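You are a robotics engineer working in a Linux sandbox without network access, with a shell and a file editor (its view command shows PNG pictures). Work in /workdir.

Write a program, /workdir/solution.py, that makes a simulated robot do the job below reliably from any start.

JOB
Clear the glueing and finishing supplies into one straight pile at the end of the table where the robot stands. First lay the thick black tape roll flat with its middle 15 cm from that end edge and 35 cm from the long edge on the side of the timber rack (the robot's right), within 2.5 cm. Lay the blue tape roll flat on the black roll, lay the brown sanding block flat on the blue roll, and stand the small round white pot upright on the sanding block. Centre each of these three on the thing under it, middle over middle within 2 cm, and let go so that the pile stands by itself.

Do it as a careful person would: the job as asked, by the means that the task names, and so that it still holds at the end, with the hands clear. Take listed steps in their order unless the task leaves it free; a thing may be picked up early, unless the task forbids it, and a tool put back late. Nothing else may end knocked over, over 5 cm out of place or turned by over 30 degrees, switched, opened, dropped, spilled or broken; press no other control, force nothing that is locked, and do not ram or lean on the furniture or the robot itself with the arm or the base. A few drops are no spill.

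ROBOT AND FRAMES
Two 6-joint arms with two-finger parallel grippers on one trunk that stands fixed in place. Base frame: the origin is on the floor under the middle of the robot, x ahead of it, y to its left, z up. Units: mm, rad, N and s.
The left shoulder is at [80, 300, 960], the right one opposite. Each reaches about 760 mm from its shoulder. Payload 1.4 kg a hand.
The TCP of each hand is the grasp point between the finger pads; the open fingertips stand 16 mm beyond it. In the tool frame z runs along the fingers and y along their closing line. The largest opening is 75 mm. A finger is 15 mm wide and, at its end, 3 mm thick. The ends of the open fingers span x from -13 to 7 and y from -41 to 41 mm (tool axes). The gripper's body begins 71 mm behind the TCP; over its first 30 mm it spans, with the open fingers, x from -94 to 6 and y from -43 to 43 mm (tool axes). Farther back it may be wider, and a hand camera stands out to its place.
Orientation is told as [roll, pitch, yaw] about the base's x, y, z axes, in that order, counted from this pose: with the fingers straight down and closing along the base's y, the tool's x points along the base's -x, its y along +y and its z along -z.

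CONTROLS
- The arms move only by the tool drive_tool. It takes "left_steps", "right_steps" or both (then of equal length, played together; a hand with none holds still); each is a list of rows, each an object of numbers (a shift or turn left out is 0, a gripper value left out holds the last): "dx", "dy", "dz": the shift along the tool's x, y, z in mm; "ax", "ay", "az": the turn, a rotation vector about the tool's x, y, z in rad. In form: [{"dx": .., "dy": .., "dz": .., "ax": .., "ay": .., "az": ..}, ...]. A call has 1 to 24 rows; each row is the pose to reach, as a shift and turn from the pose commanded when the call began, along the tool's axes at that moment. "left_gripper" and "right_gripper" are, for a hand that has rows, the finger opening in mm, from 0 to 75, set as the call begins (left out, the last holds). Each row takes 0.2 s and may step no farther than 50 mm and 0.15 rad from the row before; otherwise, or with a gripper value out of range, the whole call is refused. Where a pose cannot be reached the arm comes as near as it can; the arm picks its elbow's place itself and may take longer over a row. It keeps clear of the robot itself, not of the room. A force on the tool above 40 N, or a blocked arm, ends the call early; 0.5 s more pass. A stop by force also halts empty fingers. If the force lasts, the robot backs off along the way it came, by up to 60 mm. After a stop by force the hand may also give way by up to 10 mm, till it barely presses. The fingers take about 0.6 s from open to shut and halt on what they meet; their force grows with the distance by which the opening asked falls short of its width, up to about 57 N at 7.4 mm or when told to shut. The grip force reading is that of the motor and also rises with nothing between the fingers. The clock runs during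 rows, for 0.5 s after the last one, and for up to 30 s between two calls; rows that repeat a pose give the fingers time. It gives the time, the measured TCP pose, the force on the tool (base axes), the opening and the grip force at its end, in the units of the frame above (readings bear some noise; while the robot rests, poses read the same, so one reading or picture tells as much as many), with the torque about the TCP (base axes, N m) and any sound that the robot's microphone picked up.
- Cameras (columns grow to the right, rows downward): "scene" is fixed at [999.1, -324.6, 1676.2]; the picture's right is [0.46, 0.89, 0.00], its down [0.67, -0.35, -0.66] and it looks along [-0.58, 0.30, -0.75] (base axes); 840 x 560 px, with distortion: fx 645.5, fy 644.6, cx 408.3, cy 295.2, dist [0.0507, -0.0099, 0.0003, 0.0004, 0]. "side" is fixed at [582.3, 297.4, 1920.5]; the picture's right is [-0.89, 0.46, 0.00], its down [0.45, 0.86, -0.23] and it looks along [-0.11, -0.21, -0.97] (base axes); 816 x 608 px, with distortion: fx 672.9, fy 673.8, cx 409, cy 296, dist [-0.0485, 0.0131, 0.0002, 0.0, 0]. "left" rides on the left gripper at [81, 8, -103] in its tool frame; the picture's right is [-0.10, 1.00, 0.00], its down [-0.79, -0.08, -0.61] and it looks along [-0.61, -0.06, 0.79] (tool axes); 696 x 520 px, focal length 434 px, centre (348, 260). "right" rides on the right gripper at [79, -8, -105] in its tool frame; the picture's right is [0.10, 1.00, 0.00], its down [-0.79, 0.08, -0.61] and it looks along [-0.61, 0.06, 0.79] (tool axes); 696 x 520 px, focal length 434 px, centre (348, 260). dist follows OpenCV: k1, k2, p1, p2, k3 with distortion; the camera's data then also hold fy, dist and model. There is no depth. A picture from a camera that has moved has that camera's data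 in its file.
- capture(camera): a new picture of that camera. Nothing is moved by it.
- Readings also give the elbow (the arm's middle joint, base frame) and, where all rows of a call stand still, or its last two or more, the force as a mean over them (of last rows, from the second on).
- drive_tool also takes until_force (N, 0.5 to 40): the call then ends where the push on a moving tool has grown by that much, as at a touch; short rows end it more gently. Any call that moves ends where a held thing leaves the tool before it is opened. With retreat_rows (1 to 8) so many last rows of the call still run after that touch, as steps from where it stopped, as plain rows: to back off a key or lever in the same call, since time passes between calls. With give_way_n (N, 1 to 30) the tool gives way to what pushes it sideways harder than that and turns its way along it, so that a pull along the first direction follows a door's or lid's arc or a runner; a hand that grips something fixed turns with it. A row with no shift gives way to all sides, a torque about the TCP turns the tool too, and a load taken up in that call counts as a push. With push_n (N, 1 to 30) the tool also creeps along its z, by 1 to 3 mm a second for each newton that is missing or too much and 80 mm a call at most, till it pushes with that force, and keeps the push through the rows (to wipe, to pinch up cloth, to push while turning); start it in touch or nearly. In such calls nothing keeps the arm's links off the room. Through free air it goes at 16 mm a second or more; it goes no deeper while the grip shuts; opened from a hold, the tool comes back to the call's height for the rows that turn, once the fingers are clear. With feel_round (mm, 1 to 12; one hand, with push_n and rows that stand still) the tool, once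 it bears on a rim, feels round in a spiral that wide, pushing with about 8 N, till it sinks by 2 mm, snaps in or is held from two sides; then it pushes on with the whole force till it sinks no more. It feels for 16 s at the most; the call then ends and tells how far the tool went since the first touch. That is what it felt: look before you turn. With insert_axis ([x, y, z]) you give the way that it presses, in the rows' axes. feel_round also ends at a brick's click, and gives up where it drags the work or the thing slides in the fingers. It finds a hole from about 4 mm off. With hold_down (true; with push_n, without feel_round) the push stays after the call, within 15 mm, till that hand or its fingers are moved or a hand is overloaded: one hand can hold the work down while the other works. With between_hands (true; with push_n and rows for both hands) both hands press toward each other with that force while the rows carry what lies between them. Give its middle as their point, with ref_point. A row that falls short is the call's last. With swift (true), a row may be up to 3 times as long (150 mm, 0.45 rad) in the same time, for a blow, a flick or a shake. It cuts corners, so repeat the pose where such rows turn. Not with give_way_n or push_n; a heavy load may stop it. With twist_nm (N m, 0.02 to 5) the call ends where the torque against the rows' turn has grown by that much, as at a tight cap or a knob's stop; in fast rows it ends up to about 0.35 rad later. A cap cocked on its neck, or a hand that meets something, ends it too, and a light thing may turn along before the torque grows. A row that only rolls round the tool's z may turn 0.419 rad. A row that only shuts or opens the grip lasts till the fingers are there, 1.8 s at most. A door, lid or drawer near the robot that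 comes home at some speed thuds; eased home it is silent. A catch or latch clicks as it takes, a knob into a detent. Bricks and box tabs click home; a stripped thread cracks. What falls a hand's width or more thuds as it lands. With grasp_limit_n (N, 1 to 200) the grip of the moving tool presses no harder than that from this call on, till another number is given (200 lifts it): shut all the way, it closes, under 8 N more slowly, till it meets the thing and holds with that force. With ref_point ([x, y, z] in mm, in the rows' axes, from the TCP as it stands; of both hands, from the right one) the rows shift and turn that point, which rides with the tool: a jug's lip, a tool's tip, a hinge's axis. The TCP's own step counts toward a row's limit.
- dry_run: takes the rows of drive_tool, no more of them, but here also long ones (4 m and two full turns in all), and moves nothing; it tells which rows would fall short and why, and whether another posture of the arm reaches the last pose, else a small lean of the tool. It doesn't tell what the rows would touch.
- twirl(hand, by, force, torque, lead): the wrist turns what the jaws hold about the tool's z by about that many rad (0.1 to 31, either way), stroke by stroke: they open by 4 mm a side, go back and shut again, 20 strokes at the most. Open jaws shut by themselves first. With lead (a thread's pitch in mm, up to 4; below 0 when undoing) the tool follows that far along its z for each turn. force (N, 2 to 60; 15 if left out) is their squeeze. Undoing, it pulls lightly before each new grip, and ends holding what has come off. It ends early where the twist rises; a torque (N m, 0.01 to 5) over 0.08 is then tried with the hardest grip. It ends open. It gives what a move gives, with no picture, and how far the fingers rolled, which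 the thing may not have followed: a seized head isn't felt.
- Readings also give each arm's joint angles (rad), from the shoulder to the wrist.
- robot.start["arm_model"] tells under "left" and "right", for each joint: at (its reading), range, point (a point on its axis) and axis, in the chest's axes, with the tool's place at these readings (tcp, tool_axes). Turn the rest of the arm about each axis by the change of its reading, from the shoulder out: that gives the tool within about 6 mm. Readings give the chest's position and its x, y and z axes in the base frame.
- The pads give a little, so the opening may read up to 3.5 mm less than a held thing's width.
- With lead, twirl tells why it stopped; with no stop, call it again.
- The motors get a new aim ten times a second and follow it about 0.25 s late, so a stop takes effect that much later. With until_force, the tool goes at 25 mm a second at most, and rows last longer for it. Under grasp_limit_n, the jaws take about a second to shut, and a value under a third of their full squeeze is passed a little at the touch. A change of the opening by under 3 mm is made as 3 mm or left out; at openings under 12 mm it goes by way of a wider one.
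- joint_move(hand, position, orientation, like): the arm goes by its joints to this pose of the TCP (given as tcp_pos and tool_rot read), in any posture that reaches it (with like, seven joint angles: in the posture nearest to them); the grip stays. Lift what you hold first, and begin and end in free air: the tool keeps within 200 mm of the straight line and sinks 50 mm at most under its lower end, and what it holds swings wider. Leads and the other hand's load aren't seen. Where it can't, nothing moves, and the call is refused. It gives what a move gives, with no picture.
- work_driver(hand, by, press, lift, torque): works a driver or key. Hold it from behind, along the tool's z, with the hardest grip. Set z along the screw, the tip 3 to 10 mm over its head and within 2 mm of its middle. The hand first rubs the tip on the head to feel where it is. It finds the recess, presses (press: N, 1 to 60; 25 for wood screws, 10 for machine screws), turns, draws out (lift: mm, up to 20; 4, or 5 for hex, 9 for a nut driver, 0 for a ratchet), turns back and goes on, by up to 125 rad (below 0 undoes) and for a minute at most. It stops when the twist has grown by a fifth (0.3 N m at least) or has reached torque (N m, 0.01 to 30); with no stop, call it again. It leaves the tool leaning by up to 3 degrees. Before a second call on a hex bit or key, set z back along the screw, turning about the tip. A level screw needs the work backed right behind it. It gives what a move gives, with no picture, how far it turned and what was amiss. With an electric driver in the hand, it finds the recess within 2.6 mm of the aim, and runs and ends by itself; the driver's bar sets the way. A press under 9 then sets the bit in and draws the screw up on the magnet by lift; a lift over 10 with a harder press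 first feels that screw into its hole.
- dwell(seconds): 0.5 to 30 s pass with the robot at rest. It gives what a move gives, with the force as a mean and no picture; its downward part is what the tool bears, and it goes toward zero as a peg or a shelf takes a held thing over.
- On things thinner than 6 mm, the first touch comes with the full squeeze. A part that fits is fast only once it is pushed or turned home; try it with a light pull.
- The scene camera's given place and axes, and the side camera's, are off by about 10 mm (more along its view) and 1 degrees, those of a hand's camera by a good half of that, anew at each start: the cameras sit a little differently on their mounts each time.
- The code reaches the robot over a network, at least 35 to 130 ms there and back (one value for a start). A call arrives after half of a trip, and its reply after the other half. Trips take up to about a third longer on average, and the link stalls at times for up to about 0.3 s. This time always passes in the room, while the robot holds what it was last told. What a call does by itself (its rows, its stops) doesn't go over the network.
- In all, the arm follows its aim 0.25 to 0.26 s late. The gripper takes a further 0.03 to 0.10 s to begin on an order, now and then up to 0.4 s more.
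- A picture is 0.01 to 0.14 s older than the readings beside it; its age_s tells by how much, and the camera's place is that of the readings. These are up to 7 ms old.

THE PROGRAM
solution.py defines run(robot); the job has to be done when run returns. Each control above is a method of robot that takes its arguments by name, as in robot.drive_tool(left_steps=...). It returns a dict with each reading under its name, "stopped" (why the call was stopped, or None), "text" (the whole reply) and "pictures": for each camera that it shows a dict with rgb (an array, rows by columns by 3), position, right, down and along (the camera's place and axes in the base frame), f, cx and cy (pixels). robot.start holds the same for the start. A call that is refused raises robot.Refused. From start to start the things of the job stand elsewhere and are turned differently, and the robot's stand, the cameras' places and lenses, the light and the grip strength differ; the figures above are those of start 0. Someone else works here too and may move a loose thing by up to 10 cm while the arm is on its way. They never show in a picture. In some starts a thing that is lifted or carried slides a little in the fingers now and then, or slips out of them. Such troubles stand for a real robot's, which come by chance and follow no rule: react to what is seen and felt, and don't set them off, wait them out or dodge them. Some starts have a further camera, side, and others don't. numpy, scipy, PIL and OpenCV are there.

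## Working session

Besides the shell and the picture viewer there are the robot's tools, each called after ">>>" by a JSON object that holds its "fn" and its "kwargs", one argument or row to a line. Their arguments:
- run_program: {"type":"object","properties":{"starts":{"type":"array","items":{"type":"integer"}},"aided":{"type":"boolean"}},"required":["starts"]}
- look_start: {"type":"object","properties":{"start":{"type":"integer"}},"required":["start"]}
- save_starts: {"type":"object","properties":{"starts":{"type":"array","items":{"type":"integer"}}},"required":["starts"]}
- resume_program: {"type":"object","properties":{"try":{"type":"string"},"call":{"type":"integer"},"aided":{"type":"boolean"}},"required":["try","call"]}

Start 0 reads:
clock: 0.0
left_tcp_pos: [307.0, 297.9, 885.5]
left_tool_rot: [-0.007, -0.007, -0.009]
left_ft_force: [-0.5, -0.1, 0.2]
left_ft_torque: [-0.03, -0.06, -0.01]
left_finger_gap: 75.0
left_finger_force: 0.1
left_joint angles: [0.005, 0.136, 0.0, 2.063, 0.935, 1.564, -0.003]
left_elbow: [116.0, 300.1, 1222.0]
right_tcp_pos: [306.5, -298.2, 884.6]
right_tool_rot: [0.005, -0.005, 0.01]
right_ft_force: [0.3, 0.7, -0.6]
right_ft_torque: [0.04, 0.02, -0.01]
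right_finger_gap: 75.0
right_finger_force: 0.1
right_joint angles: [0.005, 0.14, 0.0, 2.065, 0.934, 1.566, -0.005]
right_elbow: [117.0, -299.7, 1221.0]
chest position: [0.1, -0.1, 960.0]
chest axes: [[1.0, 0.0, 0.0], [0.0, 1.0, 0.0], [0.0, 0.0, 1.0]]
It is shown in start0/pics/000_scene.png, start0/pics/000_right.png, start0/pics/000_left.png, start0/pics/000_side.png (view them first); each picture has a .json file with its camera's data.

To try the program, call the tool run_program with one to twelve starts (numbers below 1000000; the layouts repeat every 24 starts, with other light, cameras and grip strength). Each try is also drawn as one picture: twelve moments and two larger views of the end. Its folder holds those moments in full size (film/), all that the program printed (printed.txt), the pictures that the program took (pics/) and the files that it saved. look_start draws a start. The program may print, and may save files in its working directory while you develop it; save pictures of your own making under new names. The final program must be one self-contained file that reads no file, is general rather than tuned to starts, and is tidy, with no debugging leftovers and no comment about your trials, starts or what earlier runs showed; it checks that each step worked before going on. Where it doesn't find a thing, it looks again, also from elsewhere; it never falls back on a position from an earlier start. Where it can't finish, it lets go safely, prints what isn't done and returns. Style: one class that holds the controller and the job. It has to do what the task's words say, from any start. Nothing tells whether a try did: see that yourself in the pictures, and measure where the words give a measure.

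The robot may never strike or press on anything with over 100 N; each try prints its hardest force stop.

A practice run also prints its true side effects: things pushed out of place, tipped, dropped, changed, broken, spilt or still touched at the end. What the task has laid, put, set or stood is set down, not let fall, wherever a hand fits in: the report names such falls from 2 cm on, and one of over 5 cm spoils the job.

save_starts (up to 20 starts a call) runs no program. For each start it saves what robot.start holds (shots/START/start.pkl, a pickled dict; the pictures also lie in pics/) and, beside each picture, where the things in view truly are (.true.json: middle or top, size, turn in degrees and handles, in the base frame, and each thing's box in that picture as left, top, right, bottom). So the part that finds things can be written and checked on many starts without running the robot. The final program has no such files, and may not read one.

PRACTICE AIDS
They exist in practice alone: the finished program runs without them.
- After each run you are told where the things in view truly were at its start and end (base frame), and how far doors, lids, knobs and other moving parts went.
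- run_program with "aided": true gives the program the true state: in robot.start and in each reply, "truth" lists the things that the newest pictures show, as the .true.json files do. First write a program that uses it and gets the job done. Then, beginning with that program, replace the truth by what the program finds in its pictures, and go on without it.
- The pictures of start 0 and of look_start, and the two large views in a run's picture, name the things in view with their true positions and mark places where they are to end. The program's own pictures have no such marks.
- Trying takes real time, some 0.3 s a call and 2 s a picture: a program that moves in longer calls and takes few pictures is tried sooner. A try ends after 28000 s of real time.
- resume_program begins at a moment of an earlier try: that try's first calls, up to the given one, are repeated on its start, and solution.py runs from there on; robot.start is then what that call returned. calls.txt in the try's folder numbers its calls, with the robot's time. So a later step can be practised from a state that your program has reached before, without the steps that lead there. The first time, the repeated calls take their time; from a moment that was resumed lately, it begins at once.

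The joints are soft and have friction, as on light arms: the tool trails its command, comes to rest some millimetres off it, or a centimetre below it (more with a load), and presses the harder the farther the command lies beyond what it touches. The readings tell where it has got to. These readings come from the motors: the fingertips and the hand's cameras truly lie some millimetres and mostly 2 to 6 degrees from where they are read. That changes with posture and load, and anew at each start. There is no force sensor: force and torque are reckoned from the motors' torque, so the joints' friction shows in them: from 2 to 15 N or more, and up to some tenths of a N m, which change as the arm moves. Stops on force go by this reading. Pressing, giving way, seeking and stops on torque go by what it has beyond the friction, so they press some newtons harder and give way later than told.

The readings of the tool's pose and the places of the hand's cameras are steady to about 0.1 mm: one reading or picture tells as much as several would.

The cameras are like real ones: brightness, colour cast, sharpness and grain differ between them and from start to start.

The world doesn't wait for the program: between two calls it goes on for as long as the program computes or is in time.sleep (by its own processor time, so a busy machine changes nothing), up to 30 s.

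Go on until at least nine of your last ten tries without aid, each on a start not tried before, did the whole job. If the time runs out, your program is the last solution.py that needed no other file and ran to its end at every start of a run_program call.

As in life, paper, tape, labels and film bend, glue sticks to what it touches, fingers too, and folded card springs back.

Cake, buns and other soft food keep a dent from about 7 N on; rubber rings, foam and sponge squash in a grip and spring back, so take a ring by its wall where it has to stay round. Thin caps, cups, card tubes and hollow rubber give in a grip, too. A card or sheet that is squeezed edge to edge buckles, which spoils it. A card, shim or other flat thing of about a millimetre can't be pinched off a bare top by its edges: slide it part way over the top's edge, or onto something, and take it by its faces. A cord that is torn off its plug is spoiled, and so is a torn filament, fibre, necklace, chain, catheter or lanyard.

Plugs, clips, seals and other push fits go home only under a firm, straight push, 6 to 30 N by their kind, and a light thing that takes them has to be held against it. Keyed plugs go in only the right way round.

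```bash
cd /workdir && ls -laR . | head -50 && for f in start0/pics/*.json; do echo $f; cat $f; echo; done; nproc; free -g; python3 -c "import cv2, scipy, numpy; print(cv2.__version__, scipy.__version__, numpy.__version__)"
```

```text
.:
total 16
drwxr-xr-x  4 agent agent 4096 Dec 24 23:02 .
drwxr-xr-x 22 root  root  4096 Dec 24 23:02 ..
drwxr-xr-x  2 agent agent 4096 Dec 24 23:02 pics
drwxr-xr-x  3 agent agent 4096 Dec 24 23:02 start0

./pics:
total 8
drwxr-xr-x 2 agent agent 4096 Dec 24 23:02 .
drwxr-xr-x 4 agent agent 4096 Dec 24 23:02 ..

./start0:
total 12
drwxr-xr-x 3 agent agent 4096 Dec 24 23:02 .
drwxr-xr-x 4 agent agent 4096 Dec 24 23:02 ..
drwxr-xr-x 2 agent agent 4096 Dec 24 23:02 pics

./start0/pics:
total 2212
drwxr-xr-x 2 agent agent   4096 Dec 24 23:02 .
drwxr-xr-x 3 agent agent   4096 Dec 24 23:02 ..
-rw-r--r-- 1 agent agent    195 Jan  1  1970 000_left.json
-rw-r--r-- 1 agent agent 498664 Jan  1  1970 000_left.png
-rw-r--r-- 1 agent agent    194 Jan  1  1970 000_right.json
-rw-r--r-- 1 agent agent 437328 Jan  1  1970 000_right.png
-rw-r--r-- 1 agent agent    273 Jan  1  1970 000_scene.json
-rw-r--r-- 1 agent agent 673551 Jan  1  1970 000_scene.png
-rw-r--r-- 1 agent agent    271 Jan  1  1970 000_side.json
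-rw-r--r-- 1 agent agent 623966 Jan  1  1970 000_side.png
start0/pics/000_left.json
{"position": [226.3, 306.5, 988.3], "right": [0.107, 0.9943, -0.007], "down": [0.7808, -0.0797, 0.6197], "along": [0.6157, -0.0718, -0.7848], "f": 433.6, "cx": 348.0, "cy": 260.0, "age_s": 0.029}
start0/pics/000_right.json
{"position": [226.7, -307.7, 989.5], "right": [-0.107, 0.9942, 0.0036], "down": [0.7823, 0.0819, 0.6175], "along": [0.6137, 0.0688, -0.7866], "f": 433.6, "cx": 348.0, "cy": 260.0, "age_s": 0.02}
start0/pics/000_scene.json
{"position": [999.1, -324.6, 1676.2], "right": [0.4622, 0.8868, 0.0], "down": [0.667, -0.3476, -0.6589], "along": [-0.5843, 0.3045, -0.7522], "f": 645.5, "cx": 408.3, "cy": 295.2, "fy": 644.6, "dist": [0.0507, -0.0099, 0.0003, 0.0004, 0], "model": "radial", "age_s": 0.016}
start0/pics/000_side.json
{"position": [582.3, 297.4, 1920.5], "right": [-0.8855, 0.4646, 0.0], "down": [0.4519, 0.8612, -0.2328], "along": [-0.1082, -0.2061, -0.9725], "f": 672.9, "cx": 409.0, "cy": 296.0, "fy": 673.8, "dist": [-0.0485, 0.0131, 0.0002, 0.0, 0], "model": "radial", "age_s": 0.037}
2
               total        used        free      shared  buff/cache   available
Mem:               3           0           3           0           0           3
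Swap:              0           0           0
4.12.0 1.16.1 2.3.5
```

View /workdir/start0/pics/000_scene.png

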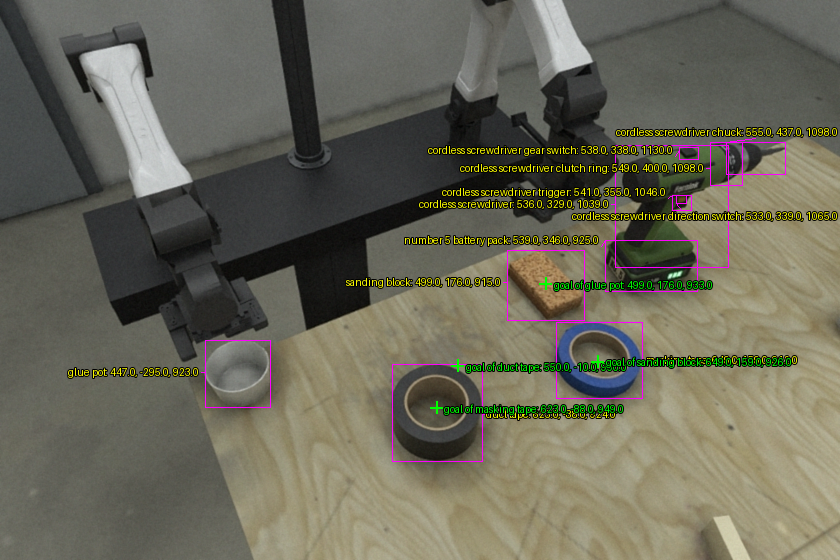

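View /workdir/start0/pics/000_side.png

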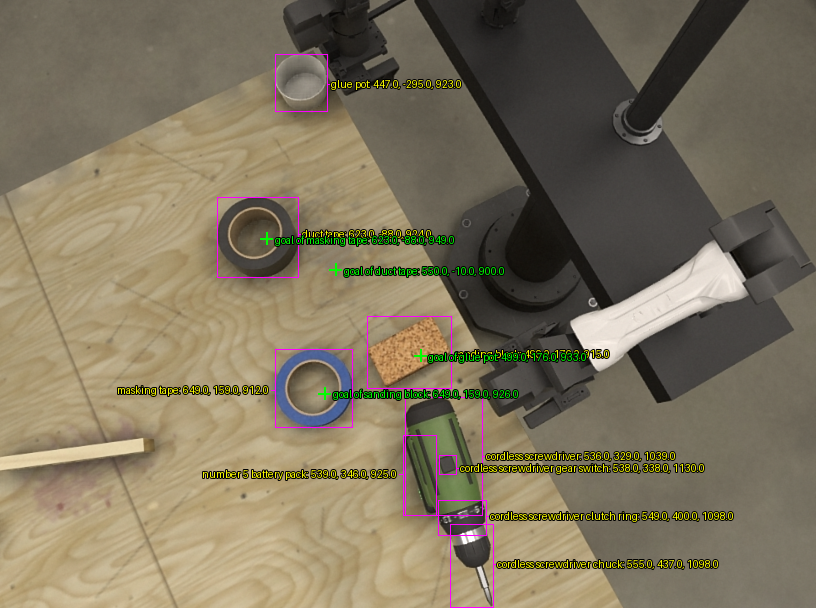

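View /workdir/start0/pics/000_right.png

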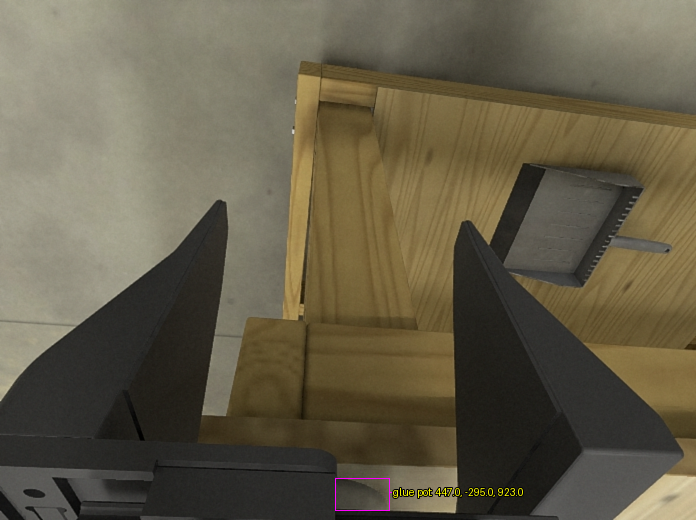

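View /workdir/start0/pics/000_left.png

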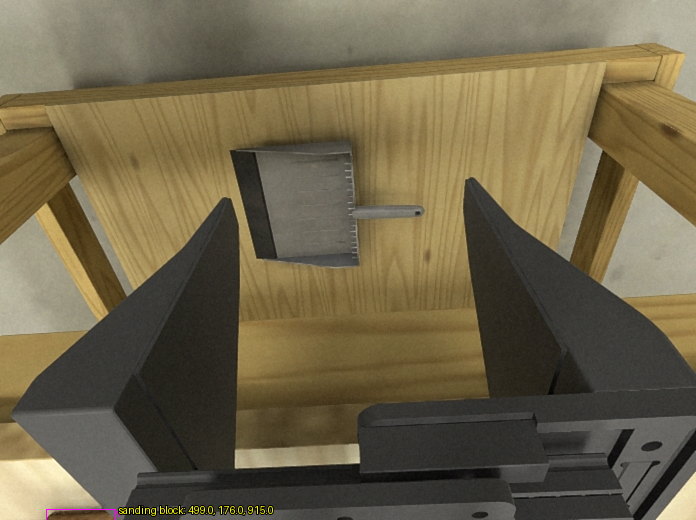

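>>> {"fn": "save_starts", "kwargs": {
  "starts": [0,1,2,3,4,5,6,7,8,9,10,11,12,13,14,15,16,17,18,19]
}}

```text
shots/0: start.pkl, pics/000_scene.true.json, pics/000_right.true.json, pics/000_left.true.json, pics/000_side.true.json
shots/1: start.pkl, pics/000_scene.true.json, pics/000_right.true.json, pics/000_left.true.json, pics/000_side.true.json
shots/2: start.pkl, pics/000_scene.true.json, pics/000_right.true.json, pics/000_left.true.json, pics/000_side.true.json
shots/3: start.pkl, pics/000_scene.true.json, pics/000_right.true.json, pics/000_left.true.json, pics/000_side.true.json
shots/4: start.pkl, pics/000_scene.true.json, pics/000_right.true.json, pics/000_left.true.json, pics/000_side.true.json
shots/5: start.pkl, pics/000_scene.true.json, pics/000_right.true.json, pics/000_left.true.json, pics/000_side.true.json
shots/6: start.pkl, pics/000_scene.true.json, pics/000_right.true.json, pics/000_left.true.json, pics/000_side.true.json
start 7: the simulator could not run this start; take another
shots/8: start.pkl, pics/000_scene.true.json, pics/000_right.true.json, pics/000_left.true.json, pics/000_side.true.json
shots/9: start.pkl, pics/000_scene.true.json, pics/000_right.true.json, pics/000_left.true.json, pics/000_side.true.json
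shots/10: start.pkl, pics/000_scene.true.json, pics/000_right.true.json, pics/000_left.true.json, pics/000_side.true.json
shots/11: start.pkl, pics/000_scene.true.json, pics/000_right.true.json, pics/000_left.true.json, pics/000_side.true.json
shots/12: start.pkl, pics/000_scene.true.json, pics/000_right.true.json, pics/000_left.true.json, pics/000_side.true.json
shots/13: start.pkl, pics/000_scene.true.json, pics/000_right.true.json, pics/000_left.true.json, pics/000_side.true.json
shots/14: start.pkl, pics/000_scene.true.json, pics/000_right.true.json, pics/000_left.true.json, pics/000_side.true.json
shots/15: start.pkl, pics/000_scene.true.json, pics/000_right.true.json, pics/000_left.true.json, pics/000_side.true.json
shots/16: start.pkl, pics/000_scene.true.json, pics/000_right.true.json, pics/000_left.true.json, pics/000_side.true.json
shots/17: start.pkl, pics/000_scene.true.json, pics/000_right.true.json, pics/000_left.true.json, pics/000_side.true.json
shots/18: start.pkl, pics/000_scene.true.json, pics/000_right.true.json, pics/000_left.true.json, pics/000_side.true.json
shots/19: start.pkl, pics/000_scene.true.json, pics/000_right.true.json, pics/000_left.true.json, pics/000_side.true.json
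```

```bash
cd /workdir && ls shots/0 shots/0/pics; cat shots/0/pics/000_scene.true.json; echo; python3 -c "
import pickle, numpy as np
d=pickle.load(open('shots/0/start.pkl','rb'))
for k,v in d.items():
    if k=='pictures':
        for c,p in v.items(): print(c,{a:(b if a!='rgb' else b.shape) for a,b in p.items()})
    else: print(k,':',v)
"
```

```text
shots/0:
pics
start.pkl

shots/0/pics:
000_left.json
000_left.png
000_left.true.json
000_right.json
000_right.png
000_right.true.json
000_scene.json
000_scene.png
000_scene.true.json
000_side.json
000_side.png
000_side.true.json
{"time_s": 0.0, "things": [{"name": "duct tape", "centre": [623.0, -88.0, 924.0], "size": [115.0, 115.0, 48.0], "yaw": -122.0, "tilt": 0, "foot_top_z": [900.0, 948.0], "box": [392, 364, 482, 461]}, {"name": "near table end", "top": [540.0, 90.0, 900.0], "size": [800.0, 240.0], "yaw": -90.0}, {"name": "masking tape", "centre": [649.0, 159.0, 912.0], "size": [112.0, 112.0, 25.0], "yaw": -76.0, "tilt": 0, "foot_top_z": [900.0, 925.0], "box": [556, 322, 642, 398]}, {"name": "sanding block", "centre": [499.0, 176.0, 915.0], "size": [110.0, 62.0, 30.0], "yaw": 0.0, "tilt": 0, "foot_top_z": [900.0, 930.0], "box": [507, 250, 584, 320]}, {"name": "glue pot", "centre": [447.0, -295.0, 923.0], "size": [84.0, 82.0, 45.0], "yaw": -55.0, "tilt": 0, "foot_top_z": [900.0, 945.0], "box": [205, 340, 270, 407]}, {"name": "number 5 battery pack", "centre": [539.0, 346.0, 925.0], "size": [112.0, 74.0, 50.0], "yaw": 80.0, "tilt": 180, "foot_top_z": [900.0, 950.0], "box": [605, 240, 697, 291]}, {"name": "cordless screwdriver", "centre": [536.0, 329.0, 1039.0], "size": [127.0, 66.0, 178.0], "yaw": 80.0, "tilt": 180, "foot_top_z": [950.0, 1128.0], "box": [615, 145, 728, 267]}, {"name": "cordless screwdriver trigger",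 "centre": [541.0, 355.0, 1046.0], "moves": "slides", "axis": [-0.17, -0.98, 0.0], "now": -0.0, "shut_open": [0.0, 8.0], "box": [672, 195, 691, 210]}, {"name": "cordless screwdriver direction switch", "centre": [533.0, 339.0, 1065.0], "moves": "slides", "axis": [-0.98, 0.17, 0.0], "now": 5.0, "shut_open": [-5.0, 5.0], "box": [676, 195, 686, 203]}, {"name": "cordless screwdriver clutch ring", "centre": [549.0, 400.0, 1098.0], "moves": "turns", "axis": [0.17, 0.98, 0.0], "pivot": [549.0, 401.0, 1098.0], "now": 270.0, "shut_open": [0.0, 270.0], "box": [710, 142, 742, 185]}, {"name": "cordless screwdriver gear switch", "centre": [538.0, 338.0, 1130.0], "moves": "slides", "axis": [0.17, 0.98, 0.0], "now": 0.0, "shut_open": [0.0, 11.0], "box": [679, 147, 698, 159]}, {"name": "cordless screwdriver chuck", "centre": [555.0, 437.0, 1098.0], "moves": "turns", "axis": [0.17, 0.98, 0.0], "pivot": [551.0, 414.0, 1098.0], "now": 0.0, "shut_open": [0.0, 360.0], "box": [726, 142, 785, 174]}]}
stopped : None
text : clock: 0.0
left_tcp_pos: [307.0, 297.9, 885.5]
left_tool_rot: [-0.007, -0.007, -0.009]
left_ft_force: [-0.5, -0.1, 0.2]
left_ft_torque: [-0.03, -0.06, -0.01]
left_finger_gap: 75.0
left_finger_force: 0.1
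left_joint angles: [0.005, 0.136, 0.0, 2.063, 0.935, 1.564, -0.003]
left_elbow: [116.0, 300.1, 1222.0]
right_tcp_pos: [306.5, -298.2, 884.6]
right_tool_rot: [0.005, -0.005, 0.01]
right_ft_force: [0.3, 0.7, -0.6]
right_ft_torque: [0.04, 0.02, -0.01]
right_finger_gap: 75.0
right_finger_force: 0.1
right_joint angles: [0.005, 0.14, 0.0, 2.065, 0.934, 1.566, -0.005]
right_elbow: [117.0, -299.7, 1221.0]
chest position: [0.1, -0.1, 960.0]
chest axes: [[1.0, 0.0, 0.0], [0.0, 1.0, 0.0], [0.0, 0.0, 1.0]]
clock : 0.0
left_tcp_pos : [307.0, 297.9, 885.5]
left_tool_rot : [-0.007, -0.007, -0.009]
left_ft_force : [-0.5, -0.1, 0.2]
left_ft_torque : [-0.03, -0.06, -0.01]
left_finger_gap : 75.0
left_finger_force : 0.1
left_joint angles : [0.005, 0.136, 0.0, 2.063, 0.935, 1.564, -0.003]
left_elbow : [116.0, 300.1, 1222.0]
right_tcp_pos : [306.5, -298.2, 884.6]
right_tool_rot : [0.005, -0.005, 0.01]
right_ft_force : [0.3, 0.7, -0.6]
right_ft_torque : [0.04, 0.02, -0.01]
right_finger_gap : 75.0
right_finger_force : 0.1
right_joint angles : [0.005, 0.14, 0.0, 2.065, 0.934, 1.566, -0.005]
right_elbow : [117.0, -299.7, 1221.0]
chest position : [0.1, -0.1, 960.0]
chest axes : [[1.0, 0.0, 0.0], [0.0, 1.0, 0.0], [0.0, 0.0, 1.0]]
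scene {'position': array([ 999.1, -324.6, 1676.2]), 'right': array([0.4622, 0.8868, 0.    ]), 'down': array([ 0.667 , -0.3476, -0.6589]), 'along': array([-0.5843,  0.3045, -0.7522]), 'f': 645.5, 'cx': 408.3, 'cy': 295.2, 'fy': 644.6, 'dist': array([ 0.0507, -0.0099,  0.0003,  0.0004,  0.    ]), 'model': 'radial', 'age_s': 0.016, 'rgb': (560, 840, 3)}
right {'position': array([ 226.7, -307.7,  989.5]), 'right': array([-0.107 ,  0.9942,  0.0036]), 'down': array([0.7823, 0.0819, 0.6175]), 'along': array([ 0.6137,  0.0688, -0.7866]), 'f': 433.6, 'cx': 348.0, 'cy': 260.0, 'age_s': 0.02, 'rgb': (520, 696, 3)}
left {'position': array([226.3, 306.5, 988.3]), 'right': array([ 0.107 ,  0.9943, -0.007 ]), 'down': array([ 0.7808, -0.0797,  0.6197]), 'along': array([ 0.6157, -0.0718, -0.7848]), 'f': 433.6, 'cx': 348.0, 'cy': 260.0, 'age_s': 0.029, 'rgb': (520, 696, 3)}
side {'position': array([ 582.3,  297.4, 1920.5]), 'right': array([-0.8855,  0.4646,  0.    ]), 'down': array([ 0.4519,  0.8612, -0.2328]), 'along': array([-0.1082, -0.2061, -0.9725]), 'f': 672.9, 'cx': 409.0, 'cy': 296.0, 'fy': 673.8, 'dist': array([-0.0485,  0.0131,  0.0002,  0.    ,  0.    ]), 'model': 'radial', 'age_s': 0.037, 'rgb': (608, 816, 3)}
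arm_model : {'left': {'at': [0.00489, 0.13631, 0.0, 2.06333, 0.9348, 1.56416, -0.00349], 'range': [[-2.58309, 3.01942], [-1.53589, 2.05949], [0.0, 0.0], [0.03491, 3.05433], [-1.53589, 1.53589], [0.03491, 3.10669], [-2.05949, 2.05949]], 'point': [[60.0, 300.0, -40.9], [80.0, 299.9, 0.0], [80.0, 299.9, 0.0], [115.9, 299.7, 261.6], [349.3, 298.5, 166.0], [389.3, 298.4, 92.3], [350.1, 298.3, 56.7]], 'axis': [[0.0, 0.0, -1.0], [0.0049, 1.0, 0.0], [0.0, 0.0, 0.0], [0.0049, 1.0, 0.0], [0.0049, 1.0, 0.0], [1.0, -0.0049, 0.0073], [-0.0072, 0.0067, 1.0]], 'slides': [False, False, False, False, False, False, False], 'tcp': [307.0, 297.8, -74.6], 'tool_axes': [[-0.9999, 0.0084, -0.0073], [0.0085, 0.9999, -0.0067], [0.0072, -0.0067, -1.0]]}, 'right': {'at': [0.00506, 0.13893, 0.0, 2.06455, 0.93358, 1.56539, -0.00576], 'range': [[-2.58309, 3.01942], [-1.53589, 2.05949], [0.0, 0.0], [0.03491, 3.05433], [-1.53589, 1.53589], [0.03491, 3.10669], [-2.05949, 2.05949]], 'point': [[60.0, -300.0, -40.9], [80.0, -299.9, 0.0], [80.0, -299.9, 0.0], [116.5, -299.7, 261.5], [349.6, -298.5, 165.0], [389.5, -298.4, 91.2], [350.1, -298.4, 55.7]], 'axis': [[0.0, 0.0, 1.0], [-0.005, 1.0, 0.0], [0.0, 0.0, 0.0], [-0.005, 1.0, 0.0], [-0.005, 1.0, 0.0], [-1.0, -0.005, -0.0047], [0.0047, 0.0055, -1.0]], 'slides': [False, False, False, False, False, False, False], 'tcp': [306.7, -298.1, -75.5], 'tool_axes': [[-0.9999, -0.0107, -0.0047], [-0.0107, 0.9999, 0.0055], [0.0047, 0.0055, -1.0]]}}
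```

>>> {"fn": "save_starts", "kwargs": {
  "starts": [20,21,22,23,24,25,26,27,28,29,30,31,32,33,34,35,36,37,38,39]
}}

```text
shots/20: start.pkl, pics/000_scene.true.json, pics/000_right.true.json, pics/000_left.true.json, pics/000_side.true.json
shots/21: start.pkl, pics/000_scene.true.json, pics/000_right.true.json, pics/000_left.true.json, pics/000_side.true.json
shots/22: start.pkl, pics/000_scene.true.json, pics/000_right.true.json, pics/000_left.true.json, pics/000_side.true.json
shots/23: start.pkl, pics/000_scene.true.json, pics/000_right.true.json, pics/000_left.true.json, pics/000_side.true.json
shots/24: start.pkl, pics/000_scene.true.json, pics/000_right.true.json, pics/000_left.true.json, pics/000_side.true.json
shots/25: start.pkl, pics/000_scene.true.json, pics/000_right.true.json, pics/000_left.true.json, pics/000_side.true.json
shots/26: start.pkl, pics/000_scene.true.json, pics/000_right.true.json, pics/000_left.true.json, pics/000_side.true.json
shots/27: start.pkl, pics/000_scene.true.json, pics/000_right.true.json, pics/000_left.true.json, pics/000_side.true.json
shots/28: start.pkl, pics/000_scene.true.json, pics/000_right.true.json, pics/000_left.true.json, pics/000_side.true.json
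shots/29: start.pkl, pics/000_scene.true.json, pics/000_right.true.json, pics/000_left.true.json, pics/000_side.true.json
shots/30: start.pkl, pics/000_scene.true.json, pics/000_right.true.json, pics/000_left.true.json, pics/000_side.true.json
start 31: the simulator could not run this start; take another
shots/32: start.pkl, pics/000_scene.true.json, pics/000_right.true.json, pics/000_left.true.json, pics/000_side.true.json
shots/33: start.pkl, pics/000_scene.true.json, pics/000_right.true.json, pics/000_left.true.json, pics/000_side.true.json
shots/34: start.pkl, pics/000_scene.true.json, pics/000_right.true.json, pics/000_left.true.json, pics/000_side.true.json
shots/35: start.pkl, pics/000_scene.true.json, pics/000_right.true.json, pics/000_left.true.json, pics/000_side.true.json
shots/36: start.pkl, pics/000_scene.true.json, pics/000_right.true.json, pics/000_left.true.json, pics/000_side.true.json
shots/37: start.pkl, pics/000_scene.true.json, pics/000_right.true.json, pics/000_left.true.json, pics/000_side.true.json
shots/38: start.pkl, pics/000_scene.true.json, pics/000_right.true.json, pics/000_left.true.json, pics/000_side.true.json
shots/39: start.pkl, pics/000_scene.true.json, pics/000_right.true.json, pics/000_left.true.json, pics/000_side.true.json
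```

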